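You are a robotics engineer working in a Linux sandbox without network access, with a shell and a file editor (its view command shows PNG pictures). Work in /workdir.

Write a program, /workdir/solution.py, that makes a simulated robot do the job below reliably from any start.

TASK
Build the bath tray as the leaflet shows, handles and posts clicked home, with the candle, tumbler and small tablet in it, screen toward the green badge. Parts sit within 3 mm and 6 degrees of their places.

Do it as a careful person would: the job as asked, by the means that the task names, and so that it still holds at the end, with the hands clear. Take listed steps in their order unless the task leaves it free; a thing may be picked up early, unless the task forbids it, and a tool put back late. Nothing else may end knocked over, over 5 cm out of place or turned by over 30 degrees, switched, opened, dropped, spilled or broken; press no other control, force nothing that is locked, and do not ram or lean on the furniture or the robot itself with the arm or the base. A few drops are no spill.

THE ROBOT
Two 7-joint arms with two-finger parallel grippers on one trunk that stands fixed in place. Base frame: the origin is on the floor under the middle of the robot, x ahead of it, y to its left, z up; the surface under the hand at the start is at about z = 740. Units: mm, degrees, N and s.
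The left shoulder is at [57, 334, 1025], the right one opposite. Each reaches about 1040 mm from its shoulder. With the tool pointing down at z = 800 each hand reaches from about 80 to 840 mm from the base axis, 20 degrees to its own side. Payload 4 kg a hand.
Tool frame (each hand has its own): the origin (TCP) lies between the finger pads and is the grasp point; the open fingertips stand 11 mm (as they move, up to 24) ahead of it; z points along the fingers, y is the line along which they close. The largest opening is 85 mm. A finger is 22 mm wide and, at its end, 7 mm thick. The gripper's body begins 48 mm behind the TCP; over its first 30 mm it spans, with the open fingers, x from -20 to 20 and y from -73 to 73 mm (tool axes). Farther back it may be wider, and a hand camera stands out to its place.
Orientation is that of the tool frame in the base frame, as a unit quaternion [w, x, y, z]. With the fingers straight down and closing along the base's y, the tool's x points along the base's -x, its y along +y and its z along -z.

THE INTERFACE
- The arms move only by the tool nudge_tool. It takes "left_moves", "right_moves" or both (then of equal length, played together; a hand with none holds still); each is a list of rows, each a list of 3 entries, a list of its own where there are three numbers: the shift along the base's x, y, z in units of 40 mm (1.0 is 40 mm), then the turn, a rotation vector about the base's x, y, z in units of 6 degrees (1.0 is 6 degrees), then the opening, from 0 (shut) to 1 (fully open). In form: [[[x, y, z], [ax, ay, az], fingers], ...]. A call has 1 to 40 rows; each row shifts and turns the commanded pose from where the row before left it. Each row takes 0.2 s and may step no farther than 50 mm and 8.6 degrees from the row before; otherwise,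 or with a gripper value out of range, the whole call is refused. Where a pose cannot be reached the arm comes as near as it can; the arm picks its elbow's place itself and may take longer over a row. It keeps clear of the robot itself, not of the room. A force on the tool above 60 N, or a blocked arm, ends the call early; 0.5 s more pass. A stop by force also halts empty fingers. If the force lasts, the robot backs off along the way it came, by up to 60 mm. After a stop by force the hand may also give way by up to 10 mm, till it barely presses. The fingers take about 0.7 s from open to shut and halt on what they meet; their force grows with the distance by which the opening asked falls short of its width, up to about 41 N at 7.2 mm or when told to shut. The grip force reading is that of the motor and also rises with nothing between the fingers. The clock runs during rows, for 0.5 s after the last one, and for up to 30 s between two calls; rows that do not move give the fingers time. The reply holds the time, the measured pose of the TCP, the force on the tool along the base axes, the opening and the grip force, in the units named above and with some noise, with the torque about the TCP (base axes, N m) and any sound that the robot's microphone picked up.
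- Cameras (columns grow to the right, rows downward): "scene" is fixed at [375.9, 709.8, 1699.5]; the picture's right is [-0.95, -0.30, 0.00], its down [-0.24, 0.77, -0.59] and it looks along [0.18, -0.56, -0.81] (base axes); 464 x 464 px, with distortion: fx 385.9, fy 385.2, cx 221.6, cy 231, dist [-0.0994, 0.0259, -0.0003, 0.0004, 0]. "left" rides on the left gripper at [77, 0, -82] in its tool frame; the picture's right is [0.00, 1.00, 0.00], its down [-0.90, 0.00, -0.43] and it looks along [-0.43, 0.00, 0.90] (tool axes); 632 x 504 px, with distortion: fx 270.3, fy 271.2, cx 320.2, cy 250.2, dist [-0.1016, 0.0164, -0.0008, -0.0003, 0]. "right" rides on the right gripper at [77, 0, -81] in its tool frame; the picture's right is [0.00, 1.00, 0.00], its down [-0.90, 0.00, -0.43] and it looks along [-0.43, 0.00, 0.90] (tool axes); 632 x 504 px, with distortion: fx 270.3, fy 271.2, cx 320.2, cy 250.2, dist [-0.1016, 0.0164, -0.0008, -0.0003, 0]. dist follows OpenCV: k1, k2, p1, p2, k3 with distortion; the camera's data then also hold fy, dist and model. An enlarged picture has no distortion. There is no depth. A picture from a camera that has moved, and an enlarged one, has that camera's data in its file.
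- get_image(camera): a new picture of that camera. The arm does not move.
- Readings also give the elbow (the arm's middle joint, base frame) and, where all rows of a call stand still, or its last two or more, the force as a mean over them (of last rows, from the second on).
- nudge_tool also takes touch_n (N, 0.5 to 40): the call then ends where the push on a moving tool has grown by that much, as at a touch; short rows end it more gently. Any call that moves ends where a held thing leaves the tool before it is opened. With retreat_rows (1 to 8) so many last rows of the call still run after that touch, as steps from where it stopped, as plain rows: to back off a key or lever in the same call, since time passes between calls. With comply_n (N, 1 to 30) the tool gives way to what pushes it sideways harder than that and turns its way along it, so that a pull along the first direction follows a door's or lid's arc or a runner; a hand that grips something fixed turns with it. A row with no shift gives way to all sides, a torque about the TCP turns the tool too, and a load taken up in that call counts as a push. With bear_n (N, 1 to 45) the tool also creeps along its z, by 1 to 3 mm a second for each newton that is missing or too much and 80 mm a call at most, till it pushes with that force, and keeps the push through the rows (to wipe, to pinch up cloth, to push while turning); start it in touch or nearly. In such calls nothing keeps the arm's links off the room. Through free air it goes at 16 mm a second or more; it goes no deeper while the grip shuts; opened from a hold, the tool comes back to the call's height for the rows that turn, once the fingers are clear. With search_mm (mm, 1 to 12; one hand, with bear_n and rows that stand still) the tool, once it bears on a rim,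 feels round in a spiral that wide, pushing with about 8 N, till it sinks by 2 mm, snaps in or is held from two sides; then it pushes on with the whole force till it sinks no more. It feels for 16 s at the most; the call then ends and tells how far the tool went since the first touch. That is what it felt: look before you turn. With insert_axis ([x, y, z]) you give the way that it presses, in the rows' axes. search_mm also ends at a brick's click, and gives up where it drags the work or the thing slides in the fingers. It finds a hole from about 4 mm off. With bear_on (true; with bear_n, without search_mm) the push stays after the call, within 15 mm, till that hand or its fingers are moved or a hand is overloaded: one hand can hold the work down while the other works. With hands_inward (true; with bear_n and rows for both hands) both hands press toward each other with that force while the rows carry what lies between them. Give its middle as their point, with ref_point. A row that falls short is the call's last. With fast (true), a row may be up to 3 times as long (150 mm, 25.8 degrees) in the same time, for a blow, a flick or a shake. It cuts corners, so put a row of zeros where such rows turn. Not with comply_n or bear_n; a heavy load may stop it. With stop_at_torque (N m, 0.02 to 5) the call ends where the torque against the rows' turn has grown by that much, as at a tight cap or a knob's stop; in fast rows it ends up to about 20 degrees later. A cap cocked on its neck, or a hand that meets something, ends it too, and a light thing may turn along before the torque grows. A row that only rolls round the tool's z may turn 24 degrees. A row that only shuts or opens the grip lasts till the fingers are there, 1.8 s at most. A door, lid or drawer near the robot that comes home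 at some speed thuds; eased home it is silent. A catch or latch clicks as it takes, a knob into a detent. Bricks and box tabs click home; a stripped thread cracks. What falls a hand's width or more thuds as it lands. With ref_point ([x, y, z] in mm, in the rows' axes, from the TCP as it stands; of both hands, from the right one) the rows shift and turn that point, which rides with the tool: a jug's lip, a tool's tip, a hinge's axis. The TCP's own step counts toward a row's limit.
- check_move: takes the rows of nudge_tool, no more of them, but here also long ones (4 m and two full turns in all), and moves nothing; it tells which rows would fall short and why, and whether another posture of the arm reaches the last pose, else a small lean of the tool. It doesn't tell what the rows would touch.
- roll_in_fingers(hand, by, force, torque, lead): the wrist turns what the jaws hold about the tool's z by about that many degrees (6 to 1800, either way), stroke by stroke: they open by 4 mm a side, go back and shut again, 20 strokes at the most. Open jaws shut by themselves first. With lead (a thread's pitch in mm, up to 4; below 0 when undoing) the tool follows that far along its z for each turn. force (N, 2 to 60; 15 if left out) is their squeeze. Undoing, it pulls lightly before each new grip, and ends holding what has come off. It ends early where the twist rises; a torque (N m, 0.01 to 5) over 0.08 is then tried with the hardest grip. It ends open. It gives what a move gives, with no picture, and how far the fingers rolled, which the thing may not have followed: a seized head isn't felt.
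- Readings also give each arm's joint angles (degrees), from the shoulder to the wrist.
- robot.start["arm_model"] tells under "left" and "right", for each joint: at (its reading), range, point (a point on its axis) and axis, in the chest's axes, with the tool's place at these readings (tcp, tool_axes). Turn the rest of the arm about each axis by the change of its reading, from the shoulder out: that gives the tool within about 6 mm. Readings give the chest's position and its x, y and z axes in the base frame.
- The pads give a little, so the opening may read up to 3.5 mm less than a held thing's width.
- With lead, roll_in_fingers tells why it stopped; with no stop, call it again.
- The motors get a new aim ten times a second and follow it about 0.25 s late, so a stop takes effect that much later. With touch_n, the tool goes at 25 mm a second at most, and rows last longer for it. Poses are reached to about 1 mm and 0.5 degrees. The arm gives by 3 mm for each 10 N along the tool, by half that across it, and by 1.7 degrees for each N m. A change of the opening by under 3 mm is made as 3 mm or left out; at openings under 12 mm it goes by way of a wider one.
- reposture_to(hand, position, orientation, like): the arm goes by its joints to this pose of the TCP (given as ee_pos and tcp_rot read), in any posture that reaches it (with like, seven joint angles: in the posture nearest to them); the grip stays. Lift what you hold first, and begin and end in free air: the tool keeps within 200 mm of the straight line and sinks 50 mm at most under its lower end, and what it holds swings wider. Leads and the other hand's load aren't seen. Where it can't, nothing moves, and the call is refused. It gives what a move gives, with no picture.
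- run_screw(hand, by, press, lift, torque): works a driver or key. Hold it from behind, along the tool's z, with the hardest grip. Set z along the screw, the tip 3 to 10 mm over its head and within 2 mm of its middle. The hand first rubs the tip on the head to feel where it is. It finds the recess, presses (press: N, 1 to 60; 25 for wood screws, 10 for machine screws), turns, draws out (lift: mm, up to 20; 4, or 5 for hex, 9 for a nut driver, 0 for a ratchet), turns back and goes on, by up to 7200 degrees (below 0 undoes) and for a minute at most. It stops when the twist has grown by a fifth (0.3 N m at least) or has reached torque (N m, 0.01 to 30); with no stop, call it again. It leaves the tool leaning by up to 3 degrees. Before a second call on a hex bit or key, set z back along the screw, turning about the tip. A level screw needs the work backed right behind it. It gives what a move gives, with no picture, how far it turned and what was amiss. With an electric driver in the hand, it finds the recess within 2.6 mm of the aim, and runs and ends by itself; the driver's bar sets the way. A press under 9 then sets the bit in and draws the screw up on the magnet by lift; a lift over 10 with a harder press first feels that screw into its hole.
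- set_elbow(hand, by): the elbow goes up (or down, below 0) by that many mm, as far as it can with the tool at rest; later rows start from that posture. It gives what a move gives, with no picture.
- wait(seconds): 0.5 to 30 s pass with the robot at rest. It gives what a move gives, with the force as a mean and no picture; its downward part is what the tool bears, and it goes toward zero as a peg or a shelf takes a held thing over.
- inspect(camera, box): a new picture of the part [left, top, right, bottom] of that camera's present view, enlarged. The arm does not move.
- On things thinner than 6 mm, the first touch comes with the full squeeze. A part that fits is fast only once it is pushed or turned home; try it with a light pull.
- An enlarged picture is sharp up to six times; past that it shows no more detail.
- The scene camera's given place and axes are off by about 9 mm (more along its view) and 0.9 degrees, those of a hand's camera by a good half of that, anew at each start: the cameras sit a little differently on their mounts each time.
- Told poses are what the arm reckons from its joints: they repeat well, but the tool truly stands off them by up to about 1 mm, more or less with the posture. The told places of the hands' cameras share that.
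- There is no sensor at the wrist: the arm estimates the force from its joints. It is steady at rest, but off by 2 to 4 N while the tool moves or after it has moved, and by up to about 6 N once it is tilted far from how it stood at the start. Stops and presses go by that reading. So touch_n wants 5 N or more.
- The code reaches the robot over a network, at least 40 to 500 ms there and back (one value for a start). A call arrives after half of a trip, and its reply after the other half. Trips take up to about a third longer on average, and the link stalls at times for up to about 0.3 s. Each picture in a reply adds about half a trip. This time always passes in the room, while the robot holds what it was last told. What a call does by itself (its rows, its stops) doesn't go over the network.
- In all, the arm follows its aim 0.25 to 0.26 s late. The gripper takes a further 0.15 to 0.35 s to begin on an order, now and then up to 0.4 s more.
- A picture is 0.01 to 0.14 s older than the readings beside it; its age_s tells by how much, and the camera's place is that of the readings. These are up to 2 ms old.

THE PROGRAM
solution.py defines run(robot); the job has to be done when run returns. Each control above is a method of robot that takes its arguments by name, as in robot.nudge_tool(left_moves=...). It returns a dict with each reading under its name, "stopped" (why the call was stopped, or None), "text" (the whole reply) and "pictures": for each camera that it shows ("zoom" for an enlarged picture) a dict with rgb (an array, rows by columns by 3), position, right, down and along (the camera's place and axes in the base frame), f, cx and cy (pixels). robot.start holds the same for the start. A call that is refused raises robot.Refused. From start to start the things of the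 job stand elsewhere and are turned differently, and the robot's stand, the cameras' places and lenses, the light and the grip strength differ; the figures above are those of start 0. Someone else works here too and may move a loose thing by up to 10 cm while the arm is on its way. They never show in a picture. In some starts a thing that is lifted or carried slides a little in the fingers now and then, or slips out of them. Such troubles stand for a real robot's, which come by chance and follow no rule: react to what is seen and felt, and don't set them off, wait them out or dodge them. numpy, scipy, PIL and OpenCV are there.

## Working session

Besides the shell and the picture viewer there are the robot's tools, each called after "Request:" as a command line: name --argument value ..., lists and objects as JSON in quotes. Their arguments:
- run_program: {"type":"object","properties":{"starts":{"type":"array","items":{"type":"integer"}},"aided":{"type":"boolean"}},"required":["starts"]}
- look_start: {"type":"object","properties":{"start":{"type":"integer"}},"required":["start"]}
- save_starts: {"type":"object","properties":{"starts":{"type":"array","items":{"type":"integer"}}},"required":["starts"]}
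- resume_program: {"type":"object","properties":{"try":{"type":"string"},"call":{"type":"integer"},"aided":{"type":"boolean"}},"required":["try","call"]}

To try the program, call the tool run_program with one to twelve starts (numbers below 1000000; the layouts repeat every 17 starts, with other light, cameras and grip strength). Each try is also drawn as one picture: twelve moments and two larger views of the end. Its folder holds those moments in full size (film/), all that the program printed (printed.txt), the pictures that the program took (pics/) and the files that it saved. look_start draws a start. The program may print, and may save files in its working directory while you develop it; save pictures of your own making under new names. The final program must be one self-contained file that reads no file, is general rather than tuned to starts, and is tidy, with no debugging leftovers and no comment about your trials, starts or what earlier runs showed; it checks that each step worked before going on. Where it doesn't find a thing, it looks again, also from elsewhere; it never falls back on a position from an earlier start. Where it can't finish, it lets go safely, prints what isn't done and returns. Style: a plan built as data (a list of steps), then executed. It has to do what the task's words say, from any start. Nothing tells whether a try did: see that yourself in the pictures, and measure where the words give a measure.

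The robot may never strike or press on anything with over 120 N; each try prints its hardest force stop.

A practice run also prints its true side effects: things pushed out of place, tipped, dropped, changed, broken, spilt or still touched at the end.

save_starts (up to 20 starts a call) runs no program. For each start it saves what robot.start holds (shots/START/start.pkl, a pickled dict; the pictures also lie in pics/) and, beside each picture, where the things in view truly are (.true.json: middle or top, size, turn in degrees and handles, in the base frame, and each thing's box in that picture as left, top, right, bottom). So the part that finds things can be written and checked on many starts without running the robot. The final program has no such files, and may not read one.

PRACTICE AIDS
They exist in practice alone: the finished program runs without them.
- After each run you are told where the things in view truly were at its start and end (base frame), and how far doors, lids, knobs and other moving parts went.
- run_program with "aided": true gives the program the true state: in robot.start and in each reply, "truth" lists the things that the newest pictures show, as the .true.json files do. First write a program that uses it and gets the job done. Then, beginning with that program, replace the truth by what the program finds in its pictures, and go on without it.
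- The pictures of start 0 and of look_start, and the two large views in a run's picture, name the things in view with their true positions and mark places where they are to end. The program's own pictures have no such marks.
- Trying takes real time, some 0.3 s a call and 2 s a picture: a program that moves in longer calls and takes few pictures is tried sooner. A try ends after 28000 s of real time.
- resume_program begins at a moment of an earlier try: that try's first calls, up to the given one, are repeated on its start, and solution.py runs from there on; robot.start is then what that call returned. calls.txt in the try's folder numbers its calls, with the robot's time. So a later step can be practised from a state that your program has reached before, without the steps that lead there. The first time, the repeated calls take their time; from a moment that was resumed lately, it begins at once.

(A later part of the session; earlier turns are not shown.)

```bash
cd /workdir; ls; ls src dev; wc -l src/*.py
```

```text
__pycache__
dev
pics
runs
shots
solution.py
src
start0
dev:
all11.sh
all13.sh
base.py
bench_0.pkl
bench_1.pkl
bench_10.pkl
bench_11.pkl
bench_12.pkl
bench_13.pkl
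bench_14.pkl
bench_2.pkl
bench_3.pkl
bench_4.pkl
bench_5.pkl
bench_6.pkl
bench_7.pkl
bench_8.pkl
bench_9.pkl
build.sh
cal.py
cal_3.pkl
cal_35.pkl
cal_51.pkl
cal_53.pkl
cal_55.pkl
cal_56.pkl
cal_57.pkl
cal_58.pkl
cal_60.pkl
cal_61.pkl
cal_62.pkl
cal_63.pkl
cal_64.pkl
cal_65.pkl
cal_8.pkl
data.py
e1.py
e2.py
e3.py
e4.py
e5.py
e6.py
ed.py
ev.sh
fits.py
kin.py
m.png
m2.png
m51.py
mont.py
o1.txt
o2.txt
rec.py
rect.py
replay.py
s1.pkl
s2.pkl
sec.sh
sol.py
t1.py
t10.py
t11.py
t12.py
t13.py
t2.py
t20.py
t21.py
t22.py
t23.py
t24.py
t25.py
t26.py
t27.py
t28.py
t29.py
t3.py
t30.py
t31.py
t32.py
t33.py
t34.py
t35.py
t4.py
t5.py
t6.py
t7.py
t8.py
t9.py
t_drop.py
t_log.py
t_measure.py
t_survey.py
vz.py

src:
a_geom.py
b_shapes.py
c_vision.py
d_arm.py
e_bench.py
f_grips.py
g_plan.py
h_build.py
    80 src/a_geom.py
   234 src/b_shapes.py
   402 src/c_vision.py
   190 src/d_arm.py
   206 src/e_bench.py
   333 src/f_grips.py
    48 src/g_plan.py
   525 src/h_build.py
  2018 total
```

```bash
cd /workdir; cat src/a_geom.py src/b_shapes.py
```

```text
"""Builds the bath tray of the leaflet with two arms and their hand cameras.

Lengths are in mm, angles in degrees, poses are 4 x 4 matrices.
"""
from dataclasses import dataclass, replace
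from functools import cached_property, lru_cache
from itertools import islice, product

import cv2
import numpy as np
from scipy.optimize import linprog
from scipy.spatial.transform import Rotation

# ---------------------------------------------------------------- geometry

TABLE = 740.0
X, Y, Z = np.eye(3)


def pose(position=(0, 0, 0), rotation=None):
    t = np.eye(4)
    t[:3, 3] = position
    if rotation is not None:
        t[:3, :3] = rotation
    return t


def turn(vector):
    """The rotation matrix of a rotation vector in degrees."""
    return cv2.Rodrigues(np.radians(np.asarray(vector, float)))[0]


def turn_between(a, b):
    """The rotation vector, in base axes, that turns pose a into pose b."""
    return Rotation.from_matrix(b[:3, :3] @ a[:3, :3].T).as_rotvec(degrees=True)


def planar(x, y, z, yaw=0.0):
    return pose((x, y, z), turn(Z * yaw))


def shifted(t, by):
    return pose(t[:3, 3] + by, t[:3, :3])


def inverse(t):
    return pose(-t[:3, :3].T @ t[:3, 3], t[:3, :3].T)


def apply(t, points):
    return np.asarray(points, float) @ t[:3, :3].T + t[:3, 3]


def norm(v):
    return np.linalg.norm(v, axis=-1)


def unit(v):
    return v / np.maximum(norm(v), 1e-9)[..., None]


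def angle(a, b):
    return np.degrees(np.arccos(np.clip((unit(a) * unit(b)).sum(-1), -1, 1)))


def heading(v):
    return float(np.degrees(np.arctan2(v[1], v[0])))


def glide(a, b, laps=0, step=40.0, turn_step=7.5):
    """Poses from a to b: a straight line, a spin about the vertical (with whole laps added) and a tilt."""
    x, y, z, w = Rotation.from_matrix(b[:3, :3] @ a[:3, :3].T).as_quat(canonical=True)
    spin = np.degrees(2 * np.arctan2(z, w)) + 360 * laps
    tilt = turn_between(a, pose(rotation=turn(-Z * spin)) @ b)
    way = b[:3, 3] - a[:3, 3]
    n = int(max(1, np.ceil(norm(way) / step), np.ceil(np.hypot(spin, norm(tilt)) / turn_step)))
    return [pose(a[:3, 3] + s * way, turn(Z * spin * s) @ turn(tilt * s) @ a[:3, :3])
            for s in np.arange(1, n + 1) / n]


# ---------------------------------------------------------------- shapes


@dataclass
class Solid:
    """A box, or a cylinder along its z (narrower by taper at its foot)."""
    pose: np.ndarray
    half: np.ndarray
    round: bool = False
    bevel: float = 0.0
    taper: float = 0.0
    colour: str = None

    def corners(self, grow=0.0):
        if not self.round:
            return apply(self.pose, np.array(list(product((-1, 1), repeat=3))) * (self.half + grow))
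        rim = circle(16)
        return apply(self.pose, np.vstack([rim * (self.half[0] + grow - less) + Z * end * (self.half[2] + grow)
                                           for end, less in ((1, 0), (-1, self.taper))]))

    def edges(self, step):
        """Rows of point, tangent and the normals of the two faces that meet there."""
        rows = []
        if self.round:
            for end, less in ((1, 0), (-1, self.taper)):
                rows.append(ring_edges(Z * end * self.half[2], self.half[0] - less, end, 1, step))
        else:
            for k, a, b in product(range(3), (-1, 1), (-1, 1)):
                along, first, second = np.roll(np.eye(3), -k, axis=0) * [[1], [a], [b]]
                reach = self.half[k] - self.bevel - 1
                at = np.linspace(-reach, reach, max(3, int(2 * reach / step)))[:, None] * along
                at += (first + second) * self.half
                rows.append(np.stack(np.broadcast_arrays(at, along, first, second), axis=1))
        rows = np.concatenate(rows) @ self.pose[:3, :3].T
        rows[:, 0] += self.pose[:3, 3]
        return rows


def circle(n):
    a = np.arange(n) * 2 * np.pi / n
    return np.column_stack([np.cos(a), np.sin(a), np.zeros(n)])


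def ring_edges(centre, radius, facing, outward, step):
    rim = circle(max(16, int(2 * np.pi * radius / step)))
    return np.stack(np.broadcast_arrays(centre + rim * radius, np.cross(Z, rim), Z * facing, rim * outward), axis=1)


def box(length, width, foot, top, x=0.0, y=0.0, within=pose(), **more):
    return Solid(within @ pose((x, y, (foot + top) / 2)), np.array([length, width, top - foot]) / 2, **more)


def rod(diameter, foot, top, x=0.0, y=0.0, **more):
    return box(diameter, diameter, foot, top, x, y, round=True, **more)


class Bodies:
    """Many solids in one frame, for distances and lines of sight."""

    def __init__(self, placed):
        placed = [(t @ s.pose, s) for t, solids in placed for s in solids]
        self.poses = np.array([t for t, _ in placed]).reshape(-1, 4, 4)
        self.half = np.array([s.half for _, s in placed]).reshape(-1, 3)
        self.round = np.array([s.round for _, s in placed], bool)
        self.bevel = np.array([s.bevel for _, s in placed], float)

    def local(self, points, which):
        return (points - self.poses[which, None, :3, 3]) @ self.poses[which, :3, :3]

    def distance(self, points, limit=60.0):
        """Signed distance from each point to the nearest solid, up to the limit."""
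        centres = self.poses[:, :3, 3]
        extent = (np.abs(self.poses[:, :3, :3]) @ self.half[..., None])[..., 0] + limit
        near = ((centres + extent > points.min(0)) & (centres - extent < points.max(0))).all(1)
        local, is_round = np.abs(self.local(points, near)), self.round[near]
        out = local - self.half[near, None]
        out[is_round, :, 0] = norm(local[is_round, :, :2]) - self.half[near][is_round, :1]
        out[is_round, :, 1] = -1e3
        out += self.bevel[near, None, None]
        return (norm(np.maximum(out, 0)) + np.minimum(out.max(2), 0) - self.bevel[near, None]).min(0, initial=limit)

    def hide(self, points, eye, grow=0.0):
        """Which points cannot be seen from the eye."""
        if not len(points):
            return np.zeros(0, bool)
        centres = self.poses[:, :3, 3]
        extent = (np.abs(self.poses[:, :3, :3]) @ self.half[..., None])[..., 0] + grow
        near = ((centres + extent > np.minimum(points.min(0), eye))
                & (centres - extent < np.maximum(points.max(0), eye))).all(1)
        start, half, is_round = self.local(points, near), self.half[near, None] + grow, self.round[near]
        way = self.local(eye[None], near) - start + 1e-9
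        first, last = (-np.sign(way) * half - start) / way, (np.sign(way) * half - start) / way
        s, w = start[is_round, :, :2], way[is_round, :, :2]
        a, b = (w * w).sum(2), (s * w).sum(2)
        square = b * b - a * ((s * s).sum(2) - half[is_round, :, 0] ** 2)
        root = np.sign(square) * np.sqrt(np.abs(square))
        first[is_round, :, 0], last[is_round, :, 0] = (-b - root) / a, (-b + root) / a
        return (np.maximum(first.max(2), 0) < np.minimum(last.min(2), 1)).any(0)


class Shape:
    """A kind of thing: its solids, the rims of its holes (x, y, z, diameter, facing) and its colour.

    The origin is the middle of its underside. It looks the same after a turn by 360 / fold about z (any turn at 0).
    It is looked for in level slices at the given shares of its height. Its mark is a spot that is dark or not
    and so tells it from things like it. Its trim shows, but has no bulk.
    """

    def __init__(self, name, colour, solids, holes=(), fold=2, step=4.0, slices=(0.2, 0.85), mark=None, trim=()):
        self.name, self.colour, self.solids, self.fold = name, colour, solids, fold
        self.slices, self.mark, self.drawn = slices, mark, [*solids, *trim]
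        self.bodies = Bodies([(pose(), solids)])
        self.cores = Bodies([(pose(), [Solid(s.pose, s.half - max(s.bevel, s.taper), s.round) for s in solids])])
        rows, self.bevels, self.plain = [], [], []
        for solid in self.drawn:
            edges = solid.edges(step)
            others = Bodies([(pose(), [s for s in solids if s is not solid])])
            rows.append(edges[others.distance(edges[:, 0]) > 0.3])
            self.bevels += [solid.bevel] * len(rows[-1])
            self.plain += [solid.colour is None] * len(rows[-1])
        for x, y, z, diameter, facing in holes:
            rows.append(ring_edges((x, y, z), diameter / 2, facing, 1, step))
            rows[-1][:, 3] = rows[-1][:, 2]
            self.bevels += [0.0] * len(rows[-1])
            self.plain += [False] * len(rows[-1])
        self.edges, self.bevels, self.plain = np.concatenate(rows), np.array(self.bevels), np.array(self.plain)
        self.corners = np.vstack([s.corners() for s in solids])
        self.middle = (self.corners.min(0) + self.corners.max(0)) / 2
        self.radius = norm(self.corners - self.middle).max()
        self.points = np.vstack([self.edges[::2, 0]] + [
            np.linspace(*s.corners().reshape(2, -1, 3)[:, ::2], int(s.half[2] / 5) + 2).reshape(-1, 3)
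            for s in solids if s.round])

    def seen_edges(self, eye):
        """Points and tangents of the edges that face the eye, their outward side, and which are outline."""
        at, along, first, second = self.edges.transpose(1, 0, 2)
        sight = unit(eye - at)
        faces = np.stack([(first * sight).sum(1), (second * sight).sum(1)]) > 0
        outline = faces[0] != faces[1]
        out = unit(np.cross(along, sight))
        out *= np.where((out * (first + second)).sum(1) < 0, -1, 1)[:, None]
        at = at + self.bevels[:, None] * (np.where(outline[:, None], out, unit(first + second)) - first - second)
        keep = faces.any(0)
        found = [(at[keep], out[keep], (outline & self.plain)[keep])]
        for s in self.drawn:
            local = apply(inverse(s.pose), eye)
            if s.round and norm(local[:2]) > s.half[0] + 0.1 * abs(local[2]):
                spread = np.degrees(np.arccos(s.half[0] / norm(local[:2])))
                up = np.linspace(-1, 1, max(3, int(s.half[2] / 1.5)) + 2)[1:-1, None]
                for side in (-1, 1):
                    radial = turn(Z * (heading(local) + side * spread)) @ X
                    line = apply(s.pose, radial * (s.half[0] - s.taper * (1 - up) / 2) + Z * up * s.half[2])
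                    found.append((line, np.tile(s.pose[:3, :3] @ radial, (len(up), 1)),
                                  np.full(len(up), s.colour is None)))
        at, out, outline = (np.concatenate(column) for column in zip(*found))
        keep = ~self.cores.hide(at, eye, -0.3)
        return at[keep], out[keep], outline[keep]

    def flips(self, t):
        """A pose, and those turned over or end for end in which the bulk of the shape takes the same room."""
        bulk = np.vstack([s.corners() for s in self.solids if s.half.max() > self.radius / 3])
        centre = pose((bulk.min(0) + bulk.max(0)) / 2)
        return [nudged(t, t @ centre, np.r_[0, 0, 0, axis * 180]) for axis in (0 * X, X, Y, Z)]

    def resting(self, rotation, level=TABLE):
        """Its pose with that rotation, its middle over the origin and its lowest point at the level."""
        middle = rotation @ self.middle
        return pose((-middle[0], -middle[1], level - (self.corners @ rotation[2]).min()), rotation)


def through_holes(spacing, top):
    return [(x, 0, z, 9.6, facing) for x in (-spacing, spacing) for z, facing in ((0, -1), (top, 1))]


PITCH = 66.0        # from slat to slat
RAIL_TOP = 28.0
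DECK = RAIL_TOP + 14.0
SLAT = box(176, 44, 0, 14)

FRAME = Shape("frame", "wood",
              [box(22, 550, 0, RAIL_TOP, x=x, bevel=1) for x in (-75, 75)]
              + [box(128, 26, 0, RAIL_TOP, y=y, bevel=1) for y in (-262, 262)]
              + [rod(7, RAIL_TOP, 38, x, PITCH * k, colour="peg") for x in (-75, 75) for k in range(-3, 4)]
              + [rod(7, RAIL_TOP, 38, x, y, colour="steel") for x in (-42, 42) for y in (-262, 262)], step=6)
PLAIN_SLAT = Shape("plain slat", "wood", [SLAT], through_holes(75, 14), mark=((0, 0, 19), False))
PEG_SLAT = Shape("peg slat", "wood", [SLAT, rod(7.6, 14, 22.5, colour="black")], through_holes(75, 14),
                 mark=((0, 0, 19), True))
SOCKET_SLAT = Shape("socket slat", "walnut", [SLAT, rod(26, 14, 30, x=25, colour="peg"),
                                              rod(7, 14, 22.5, x=-25, colour="peg")],
                    through_holes(75, 14) + [(25, 0, 30, 16.5, 1)], fold=1, mark=((25, 0, 30), True))
LEDGE = Shape("grooved ledge", "wood", [box(180, 26, 0, 12)] + [box(180, 6, 12, 20, y=y) for y in (-10, 10)],
              through_holes(PITCH, 12))
BAR = Shape("back bar", "walnut", [box(180, 20, 0, 14)], through_holes(PITCH, 14))
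HANDLE = Shape("handle", "black", [box(112, 22, 21, 33, bevel=3)] + [rod(21.6, 0, 21, x=x) for x in (-42, 42)],
               step=3)
POST = Shape("post", "steel", [rod(14, 0, 84), rod(7, 84, 93.5)], fold=0)
DISH = Shape("votive dish", "brass", [rod(48, 0, 25)], [(0, 0, 25, 41, 1)], fold=0)
HOLDER = Shape("tumbler holder", "teal", [rod(59, 0, 27)], [(0, 0, 27, 53, 1)], fold=0)
CANDLE = Shape("candle", "white", [rod(38, 0, 45.3)], fold=0, step=3, trim=[rod(1.4, 45.3, 53, colour="wick")])
TUMBLER = Shape("tumbler", "pink", [rod(55, 0, 88, taper=3.5)], [(0, 0, 88, 49, 1)], fold=0)
TABLET = Shape("tablet", "screen", [box(200, 7, 0, 135, bevel=0.8)], fold=1, slices=(0.12, 0.9),
               trim=[box(184, 0.7, 8, 127, y=-3.5, colour="lit")])
STAND = Shape("tablet stand", "wood", [box(126, 8, 0, 17, y=-10), box(126, 80, 0, 8, y=26), box(126, 30, 0, 70, y=40)], fold=1)
LEAFLET = Shape("leaflet", "white", [box(432, 3, 0, 340)], fold=1, step=10, slices=(0.02,))
BLOCK = Shape("post block", "wood", [box(110, 42, 0, 22, bevel=1)], [(x, 0, 22, 17, 1) for x in (-30, 30)])


def fingertip(width):
    """How far the fingertips stand ahead of the TCP at an opening."""
    return np.sqrt(57.5 ** 2 - (width / 2 - 5.5) ** 2) - 33.0


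def hand_solids(width):
    """The fingers and their links, then the gripper's body, in the tool frame."""
    def link(side, a, b, broad, thick):
        a, b = np.array([0, side * a[0], a[1]]), np.array([0, side * b[0], b[1]])
        along = unit(b - a)
        return box(broad, thick, 0, norm(b - a), within=pose(a, np.column_stack([X, np.cross(along, X), along])))

    half, tip = width / 2, fingertip(width)
    elbow = (55 + width / 12, -72 - width / 4)
    solids = []
    for side in (-1, 1):
        solids += [link(side, (half + 3.75, tip), (half + 3.75, tip - 38), 22, 7.5),
                   link(side, (half + 5, tip - 12), (half + 12, tip - 45), 15, 9),
                   link(side, (half + 2, tip - 49), (half + 31, tip - 58), 28, 14),
                   link(side, (half + 9, tip - 46), (13, -84), 39, 12),
                   link(side, (half + 25.5, tip - 57), elbow, 28, 13)]
    return solids + [box(40, 130, -100, -78), rod(78, -150, -62)]


WRIST = [box(70, 36, -122, -76, x=70), box(50, 60, -165, -135, x=58), box(30, 36, -120, -82, x=-41), rod(88, -360, -150)]
```

```bash
cd /workdir; cat src/c_vision.py
```

```text
# ---------------------------------------------------------------- seeing


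@dataclass(eq=False)
class Thing:
    shape: Shape
    pose: np.ndarray
    carrier: object = None    # the thing that it sits on or in

    @property
    def middle(self):
        return apply(self.pose, self.shape.middle)

    @property
    def points(self):
        return apply(self.pose, self.shape.points)

    @property
    def fitted(self):
        return self.carrier is not None and self.carrier.shape is FRAME


def bodies_of(things):
    return Bodies([(t.pose, t.shape.solids) for t in things])


def ramp(value, low, high):
    return np.clip((value - low) / (high - low), 0, 1)


def camera_pose(picture):
    axes = np.column_stack([picture["right"], picture["down"], picture["along"]])
    return pose(picture["position"], Rotation.from_matrix(axes).as_matrix())


class Camera:
    """A hand camera: its place on the tool, as told and as measured, and the tint that it gives to the table."""

    def __init__(self, picture, tool):
        self.told = inverse(tool) @ camera_pose(picture)
        self.mount = self.told
        self.size = picture["rgb"].shape[1::-1]
        self.matrix = self.matrix_of(picture)
        self.distortion = np.asarray(picture.get("dist", np.zeros(5)), float)
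        tint = -np.diff(np.log(cv2.blur(picture["rgb"][:self.size[1] // 2].astype(np.float32), (5, 5)) + 8), axis=2)
        counts, a, b = np.histogram2d(*tint.reshape(-1, 2).T, bins=50, range=[(-0.2, 0.2)] * 2)
        i, j = np.unravel_index(cv2.blur(counts, (3, 3)).argmax(), counts.shape)
        self.tint = np.array([a[i], b[j]], np.float32) + 0.004

    @staticmethod
    def matrix_of(picture):
        return np.array([[picture["f"], 0, picture["cx"]], [0, picture.get("fy", picture["f"]), picture["cy"]], [0, 0, 1]])


class View:
    """A hand camera's picture, free of distortion, with the gripper masked out."""

    def __init__(self, picture, camera, width, tool):
        self.camera = camera
        self.tool = pose(tool[:3, 3], (camera_pose(picture) @ inverse(camera.told))[:3, :3])
        self.rgb = picture["rgb"].astype(np.float32)
        self.matrix = camera.matrix_of(picture)
        self.free = np.pad(np.ones(np.array(self.rgb.shape[:2]) - 4, np.uint8), 2)
        if "dist" in picture:
            margin = 40
            straight = self.matrix + margin * np.outer(X + Y, Z)
            maps = cv2.initUndistortRectifyMap(self.matrix, np.asarray(picture["dist"], float), None, straight,
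                                               tuple(n + 2 * margin for n in camera.size), cv2.CV_32FC1)
            self.rgb = cv2.remap(self.rgb, *maps, cv2.INTER_CUBIC, borderMode=cv2.BORDER_REPLICATE).clip(0, 255)
            self.free, self.matrix = cv2.remap(self.free, *maps, cv2.INTER_NEAREST), straight
        self.rgb = cv2.GaussianBlur(self.rgb, (0, 0), 0.6)
        self.free[self.cover([(self.tool, hand_solids(width))], 1.5 if camera.mount is not camera.told else 6) > 0] = 0
        self.colours = {}

    @property
    def eye(self):
        return self.tool @ self.camera.mount

    def project(self, points):
        """Pixel places and depths."""
        local = apply(inverse(self.eye), points)
        depth = np.maximum(local[..., 2:], 1.0)
        return local[..., :2] / depth * self.matrix.diagonal()[:2] + self.matrix[:2, 2], depth[..., 0]

    @staticmethod
    def sample(image, pixels, way=cv2.INTER_LINEAR):
        grid = pixels.clip(-9, 9000).astype(np.float32).reshape(len(pixels), -1, 2)
        return cv2.remap(image, grid, None, way).reshape(pixels.shape[:-1] + image.shape[2:])

    def shows(self, points):
        if not len(points):
            return np.zeros(0, bool)
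        return self.sample(self.free, self.project(points)[0], cv2.INTER_NEAREST) > 0

    def cover(self, placed, grow=0.0):
        """A mask of the pixels that solids take up."""
        mask = np.zeros(self.rgb.shape[:2], np.uint8)
        for t, solids in placed:
            for solid in solids:
                pixels, depth = self.project(apply(t, solid.corners(grow)))
                if depth.max() > 1:
                    cv2.fillConvexPoly(mask, cv2.convexHull(pixels.clip(-3e4, 3e4).round().astype(np.int32)), 1)
        return mask

    def without(self, hand):
        """The view with the other hand masked out too."""
        self.free[self.cover([hand], 2.5) > 0] = 0
        return self

    @cached_property
    def tones(self):
        """Hue, vividness and lightness of each pixel, as against the table."""
        logs = np.log(self.rgb + 8)
        red, yellow = np.moveaxis(-np.diff(logs, axis=2) - self.camera.tint, 2, 0)
        vivid, light = np.hypot(red, yellow), logs.mean(2)
        grey = (vivid < 0.035) & (self.free > 0) & (light > 4.3)
        return np.degrees(np.arctan2(yellow, red)), vivid, light - (np.median(light[grey]) if grey.mean() > 0.03 else 4.9)

    def streaks(self, values, width):
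        """How far the pixels' values rise above their surroundings in patches under a width (mm, on the table)."""
        size = int(width * self.matrix[0, 0] / max(self.eye[2, 3] - TABLE, 100))
        return cv2.morphologyEx(values, cv2.MORPH_TOPHAT, np.ones((size, size)))

    def colour(self, name):
        """For each pixel, how well it goes with a material, from 0 to 1."""
        if name not in self.colours:
            hue, vivid, light = self.tones
            if name in HUES:
                low, high, least = HUES[name]
                above = (hue - low + 90) % 360 - 90
                match = ramp(np.minimum(above, high - low - above), -3, 3) * ramp(vivid, least, least + 0.08)
            else:
                match = ramp(vivid, 0.2, 0.12)
            if name == "wood":      # overexposed, it turns yellow
                match = np.maximum(match, ramp(self.rgb[..., 0], 243, 252) * ramp(self.rgb[..., 1] - self.rgb[..., 2], 22, 40))
            elif name == "brass":
                match = np.maximum(match, ramp(self.rgb[..., 1], 225, 245))
            elif name == "white":
                match = match * ramp(light, 0.15, 0.35)
            elif name == "black":
                match = match * ramp(self.streaks(-light, 55), 0.1, 0.3)
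            elif name == "steel":
                match = match * ramp(self.streaks(np.maximum(light + 0.45, 0) * match, 24), 0.08, 0.2)
            self.colours = dict([*self.colours.items()][-1:] + [(name, match.astype(np.float32))])
        return self.colours[name]


HUES = {"wood": (51, 80, 0.12), "walnut": (18, 50, 0.08), "brass": (64, 105, 0.12), "pink": (-22, 12, 0.12),
        "teal": (155, 200, 0.12), "green": (110, 160, 0.15), "screen": (210, 325, 0.08)}


@dataclass
class Edges:
    """A model's edge points, and what the pictures show on a short line across each."""
    at: np.ndarray
    out: np.ndarray        # the direction of that line
    pixel: np.ndarray      # the size of a pixel there
    step: np.ndarray       # the spacing of the samples on the line
    profile: np.ndarray    # how clear an edge each sample is
    off: np.ndarray        # how far off the likeliest edge lies
    clear: np.ndarray      # and how clear that one is

    @staticmethod
    def joined(many):
        return Edges(*(np.concatenate(column) for column in zip(*(vars(e).values() for e in many))))


def match_edges(view, thing, screens, reach, creases=True):
    """Looks for a thing's edges within reach (mm) of where its pose puts them. Soft edges, as of shadows, count less."""
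    eye = view.eye[:3, 3]
    at, out, outline = thing.shape.seen_edges(apply(inverse(thing.pose), eye))
    at, out = apply(thing.pose, at), out @ thing.pose[:3, :3].T
    keep = view.shows(at + 1.5 * out) & view.shows(at - 1.5 * out) & (outline | creases)
    keep[keep] = ~screens.hide(at[keep] + 2 * unit(eye - at[keep]), eye, 0.5)
    if keep.sum() < 3:
        return None
    at, out, outline = at[keep], out[keep], outline[keep]
    along = unit(np.cross(out, eye - at))
    pixel = 0.1 / norm(view.project(at + 0.1 * out)[0] - view.project(at)[0])
    span = np.maximum(reach, 2.5 * pixel)
    step = np.maximum(span / 14, 0.6 * pixel)
    offsets = np.arange(-18, 19) * step[:, None]
    lines = at[:, None] + offsets[..., None] * out[:, None]
    pixels = view.project(lines)[0]
    colours = sum(view.sample(view.rgb, view.project(lines + (side * pixel[:, None] * along)[:, None])[0])
                  for side in (-1.5, 0, 1.5)) / 3
    slope = norm(np.roll(colours, -1, 1) - np.roll(colours, 1, 1))
    free = view.sample(view.free, pixels, cv2.INTER_NEAREST)
    peak = (slope >= np.roll(slope, 1, 1)) & (slope > np.roll(slope, -1, 1)) & (np.abs(offsets) <= span[:, None] + 1e-6)
    sharp = slope - np.minimum(np.roll(slope, 4, 1), np.roll(slope, -4, 1))
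    contrast = sharp.clip(0) * np.clip(1.5 * pixel / step, 1, 3)[:, None] / (colours.mean(2) + 30)
    clear = peak * np.roll(free, 2, 1) * np.roll(free, -2, 1) * contrast ** 2 / (contrast ** 2 + 0.15 ** 2)
    if thing.shape.colour not in ("steel", "screen"):
        own = view.sample(view.colour(thing.shape.colour), pixels)
        inner, outer = (sum(np.roll(own, side * k, 1) for k in (2, 3, 4)) / 3 for side in (1, -1))
        clear *= np.where(outline[:, None], (0.25 + 0.75 * inner) * (1 - 0.45 * outer), 0.6)
    profile = clear * (1 + 0.3 * np.sqrt(contrast))
    best = (profile * np.exp(-0.5 * (offsets / span[:, None]) ** 2)).argmax(1).clip(1, 35)
    row = np.arange(len(at))
    before, here, after = (slope[row, best + k] for k in (-1, 0, 1))
    fine = np.clip(0.5 * (after - before) / np.maximum(2 * here - before - after, 1e-6), -0.5, 0.5)
    return Edges(at, out, pixel, step, profile, offsets[row, best] + fine * step, clear[row, best])


def searched_step(rows, edges, reach, freedom):
    """Tries many steps, more and more closely about the best ones, for that which puts most edge points on edges."""
    some = slice(None, None, len(rows) // 500 + 1)
    profile = cv2.filter2D(edges.profile[some].astype(np.float32), -1, np.array([[0.2, 0.65, 1, 0.65, 0.2]]))
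    shifts = rows[some] / edges.step[some, None]
    spread = np.minimum(freedom, 0.55 * reach / (np.quantile(np.abs(rows), 0.95, axis=0) + 1e-6))
    chance, best = np.random.default_rng(0), np.zeros((1, 6))
    for share, count in ((1.0, 1200), (0.3, 600), (0.15, 400), (0.07, 200)):
        steps = np.vstack([best, best[chance.integers(len(best), size=count)] + share * spread * chance.normal(size=(count, 6))])
        score = np.take_along_axis(profile, (shifts @ steps.T + 18.5).clip(0, 36).astype(int), 1).mean(0)
        best = steps[np.argsort(-score * np.exp(-0.01 * np.square(steps / freedom).sum(1)))[:count // 50]]
    return best[0]


def robust_step(rows, edges, reach, stiffness, pull):
    """Least squares that gives less and less heed to edges that disagree."""
    step, off, clear, pixel = np.zeros(rows.shape[1]), edges.off, edges.clear, edges.pixel
    for share in (1.0, 0.7, 0.5, 0.35, 0.25, 0.2):
        scale = np.maximum(share * reach, 0.6 * pixel)
        weight = clear / (1 + ((off - rows @ step) / scale) ** 2) ** 2 / (0.5 ** 2 + pixel ** 2 + (0.15 * reach) ** 2)
        information = rows.T @ (rows * weight[:, None]) + np.diag(stiffness)
        step = np.linalg.solve(information, rows.T @ (weight * off) + stiffness * pull)
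    return step


def nudged(t, pivot, step):
    """Pose t shifted and turned by six numbers given in the axes of the pivot."""
    return pivot @ pose(step[:3], turn(step[3:])) @ inverse(pivot) @ t


def motion_rows(edges, pivot):
    """How far each edge point moves across its edge with each of the six numbers of a step."""
    axes = pivot[:3, :3]
    return np.hstack([edges.out @ axes, np.radians(np.cross(edges.at - pivot[:3, 3], edges.out) @ axes)])


FLAT = (20, 20, 0.01, 0.01, 0.01, 10)     # how far a fit may shift and turn a thing that lies on a level top


@dataclass
class Fit:
    pose: np.ndarray
    support: float = 0.0      # the share of the edges in view that were found in their place
    count: int = 0            # edge points in view
    weakest: float = 0.0      # that share among the edges that fix it in its worst direction


def fit(views, thing, others, reaches=(12, 3, 1.5, 1.2), freedom=FLAT, pivot=None, riders=()):
    """Moves a thing's model, with the things that ride on it, till its edges lie on those of the pictures."""
    pivot = pose(thing.middle) if pivot is None else pivot
    total, stiffness = np.zeros(6), 1 / np.square(freedom)
    group = [thing, *riders]
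    others = [t for t in others if t not in group]
    pairs = [(k, v) for k, t in enumerate(group) for v in views if v.shows(apply(t.pose, t.shape.points[::3])).any()]
    for reach in reaches:
        moved = [Thing(t.shape, nudged(t.pose, pivot, total)) for t in group]
        screens = {k: bodies_of(others + moved[:k] + moved[k + 1:]) for k in dict(pairs)}
        found = [m for m in (match_edges(v, moved[k], screens[k], reach) for k, v in pairs) if m]
        if not found:
            return Fit(thing.pose)
        edges = Edges.joined(found)
        rows = motion_rows(edges, shifted(pivot, pivot[:3, :3] @ total[:3]))
        if reach > 4:
            step = searched_step(rows, edges, reach, freedom)
        else:
            step = robust_step(rows, edges, reach, stiffness, -total)
        total += step
    agree = ramp(edges.clear, 0.03, 0.2) * (np.abs(edges.off - rows @ step) < np.maximum(0.8, 0.9 * edges.pixel))
    weight = 1 / np.maximum(edges.pixel, 1) ** 2
    fixing = weight[:, None] * np.square(edges.out @ thing.pose[:3, :3])
    some = 0.01 * weight.sum()
    return Fit(nudged(thing.pose, pivot, total), np.average(agree, weights=weight), len(agree),
               ((agree @ fixing + some / 2) / (fixing.sum(0) + some)).min())


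def refit(views, thing, others, freedom, pivot=None):
    """Fits a thing about where it is thought to be; farther off only if that suits the pictures clearly better."""
    best = None
    for reaches, scale in (((3, 1.5, 1.2), 0.3), ((10, 3, 1.5, 1.2), 1), ((28, 10, 3, 1.5, 1.2), 3)):
        result = fit(views, thing, others, reaches, np.multiply(freedom, scale), pivot)
        if best is None or (result.support > best.support + 0.08 and result.count > best.count / 2):
            best = result
        if best.support > 0.92:
            break
    return best


def standout(views, thing, others):
    """How far a thing's colour fills its outline in the pictures and stops there, from 0 to 1."""
    sums = np.zeros((2, 2))
    for view in views:
        if not view.shows(apply(thing.pose, thing.shape.points[::3])).any():
            continue
        inside, edge, around = (view.cover([(thing.pose, thing.shape.solids)], grow) for grow in (-1, 2, 7))
        open_ = view.free * (1 - view.cover([(t.pose, t.shape.solids) for t in others if t is not thing], 1))
        for k, mask in enumerate((inside * open_, around * (1 - edge) * open_)):
            sums[k] += view.colour(thing.shape.colour)[mask > 0].sum(), mask.sum()
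    within, beside = sums[:, 0] / (sums[:, 1] + 30)
    return within - beside


def darkness(views, thing, spot):
    """How much darker a spot of a thing is than the ring around it; None if no view shows it."""
    points = apply(thing.pose, spot + np.vstack([circle(6) * 1.5, circle(12) * 10.5]))
    total = weights = 0.0
    for view in views:
        if view.shows(points).all():
            pixels, depth = view.project(points)
            light = np.log(view.sample(view.rgb, pixels).mean(1) + 8)
            weight = unit(view.eye[:3, 3] - points[0])[2] ** 2 / depth[0] ** 2
            total, weights = total + weight * (np.median(light[6:]) - light[:6].mean()), weights + weight
    return total / weights if weights else None


def calibrate(camera, views, things):
    """Finds the camera's true place on the tool from views of things that lie flat on the table."""
    stiffness = 1 / np.square(np.r_[6, 6, 6, 0.7, 0.7, 0.7, np.tile(FLAT, len(things))])
    total = np.zeros(len(stiffness))
    for reach in (16, 12, 8, 5, 3, 2, 1.5):
        rows, found = [], []
        for (k, thing), view in product(enumerate(things), views):
            match = match_edges(view, thing, bodies_of(t for t in things if t is not thing), reach, creases=reach < 4)
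            if match:
                block = np.zeros((len(match.at), len(stiffness)))
                block[:, :6] = -motion_rows(match, view.eye)
                block[:, 6 * k + 6:6 * k + 12] = motion_rows(match, pose(thing.middle))
                rows.append(block)
                found.append(match)
        step = robust_step(np.vstack(rows), Edges.joined(found), reach, stiffness, -total)
        total += step
        camera.mount = camera.mount @ pose(step[:3], turn(step[3:6]))
        for thing, move in zip(things, step[6:].reshape(-1, 6)):
            thing.pose = nudged(thing.pose, pose(thing.middle), move)


CELL = 3.0


def propose(views, shape, rest, known, area, count, yaws=None, atop=False):
    """Poses at which a shape, resting in a given way, would fill patches of its colour that no known thing explains.

    With atop, it may lie on top of the known things.
    """
    xs, ys = (np.arange(low, high, CELL) for low, high in area)
    ground = np.stack(np.meshgrid(xs, ys, [0.0], indexing="ij"), -1)[:, :, 0]
    heights = apply(rest, shape.corners)[:, 2]
    levels = heights.min() + np.ptp(heights) * np.array(shape.slices if np.ptp(heights) > 24 else [0.45])
    filled, seen = np.zeros((2, len(levels)) + ground.shape[:2], np.float32)
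    placed = [(t.pose, t.shape.solids) for t in known]
    for view in views:
        unexplained = (view.free * (1 - view.cover(placed, 2))).astype(np.float32)
        colour = view.colour(shape.colour)
        if shape.colour == "black":      # close to other things, dark is more often their shadow
            colour = colour * (1 - 0.6 * view.cover(placed, 14).astype(np.float32))
        for k, level in enumerate(levels):
            pixels = view.project(ground + Z * level)[0]
            weight = view.sample(unexplained, pixels) * unit(view.eye[:3, 3] - ground - Z * level)[..., 2] ** 4
            filled[k] += weight * view.sample(colour, pixels)
            seen[k] += weight
    maps = (filled + 0.025 * atop) / (seen + 0.05)
    taken = np.zeros_like(maps)
    for thing in [] if atop else known:
        for solid, (k, level) in product(thing.shape.solids, enumerate(levels)):
            corners = apply(thing.pose, solid.corners(-1))
            if corners[:, 2].min() < level < corners[:, 2].max() and np.abs(thing.pose[2, :3]).max() > 0.99:
                cells = (corners - ground[0, 0])[:, 1::-1] / CELL
                cv2.fillConvexPoly(taken[k], cv2.convexHull(cells.round().astype(np.int32)), 1.0)
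    n = int(shape.radius / CELL) + 5
    patch = np.stack(np.meshgrid(*[np.arange(-n, n + 1) * CELL] * 2, [0.0], indexing="ij"), -1).reshape(-1, 3)
    stamps = []
    for level in levels:
        inside = shape.bodies.distance(apply(inverse(rest), patch + Z * level)).reshape(2 * n + 1, -1) <= 0
        away = cv2.distanceTransform((~inside).astype(np.uint8), cv2.DIST_L2, 5) * CELL
        stamps.append([inside, (away > 3.5) & (away < 11)])
    stamps = np.array(stamps, np.float32)
    stamps = stamps[:, 0] / stamps[:, 0].sum() - stamps[:, 1] / stamps[:, 1].sum()
    upright = abs(rest[2, 2]) > 0.99
    if yaws is None:
        yaws = [0.0] if upright and not shape.fold else np.arange(0, 360 / (shape.fold if upright else 1), 400 / shape.radius)
    best, best_yaw = np.full(ground.shape[:2], -1.0), np.zeros(ground.shape[:2])
    for yaw in yaws:
        spin = cv2.getRotationMatrix2D((n, n), yaw, 1)
        score = 0
        for colour, full, stamp in zip(maps, taken, stamps):
            stamp = cv2.warpAffine(stamp, spin, stamp.shape)
            score += cv2.filter2D(colour, -1, stamp, borderType=cv2.BORDER_REPLICATE)
            score -= 2 * cv2.filter2D(full, -1, stamp.clip(0), borderType=cv2.BORDER_CONSTANT)
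        best_yaw[score > best] = yaw
        best = np.maximum(best, score)
    proposals = []
    for _ in range(count):
        i, j = np.unravel_index(best.argmax(), best.shape)
        if best[i, j] > 0.15:
            proposals.append(planar(xs[i], ys[j], 0, best_yaw[i, j]) @ rest)
        best[norm(ground - ground[i, j]) < 36] = -1
    return proposals
```

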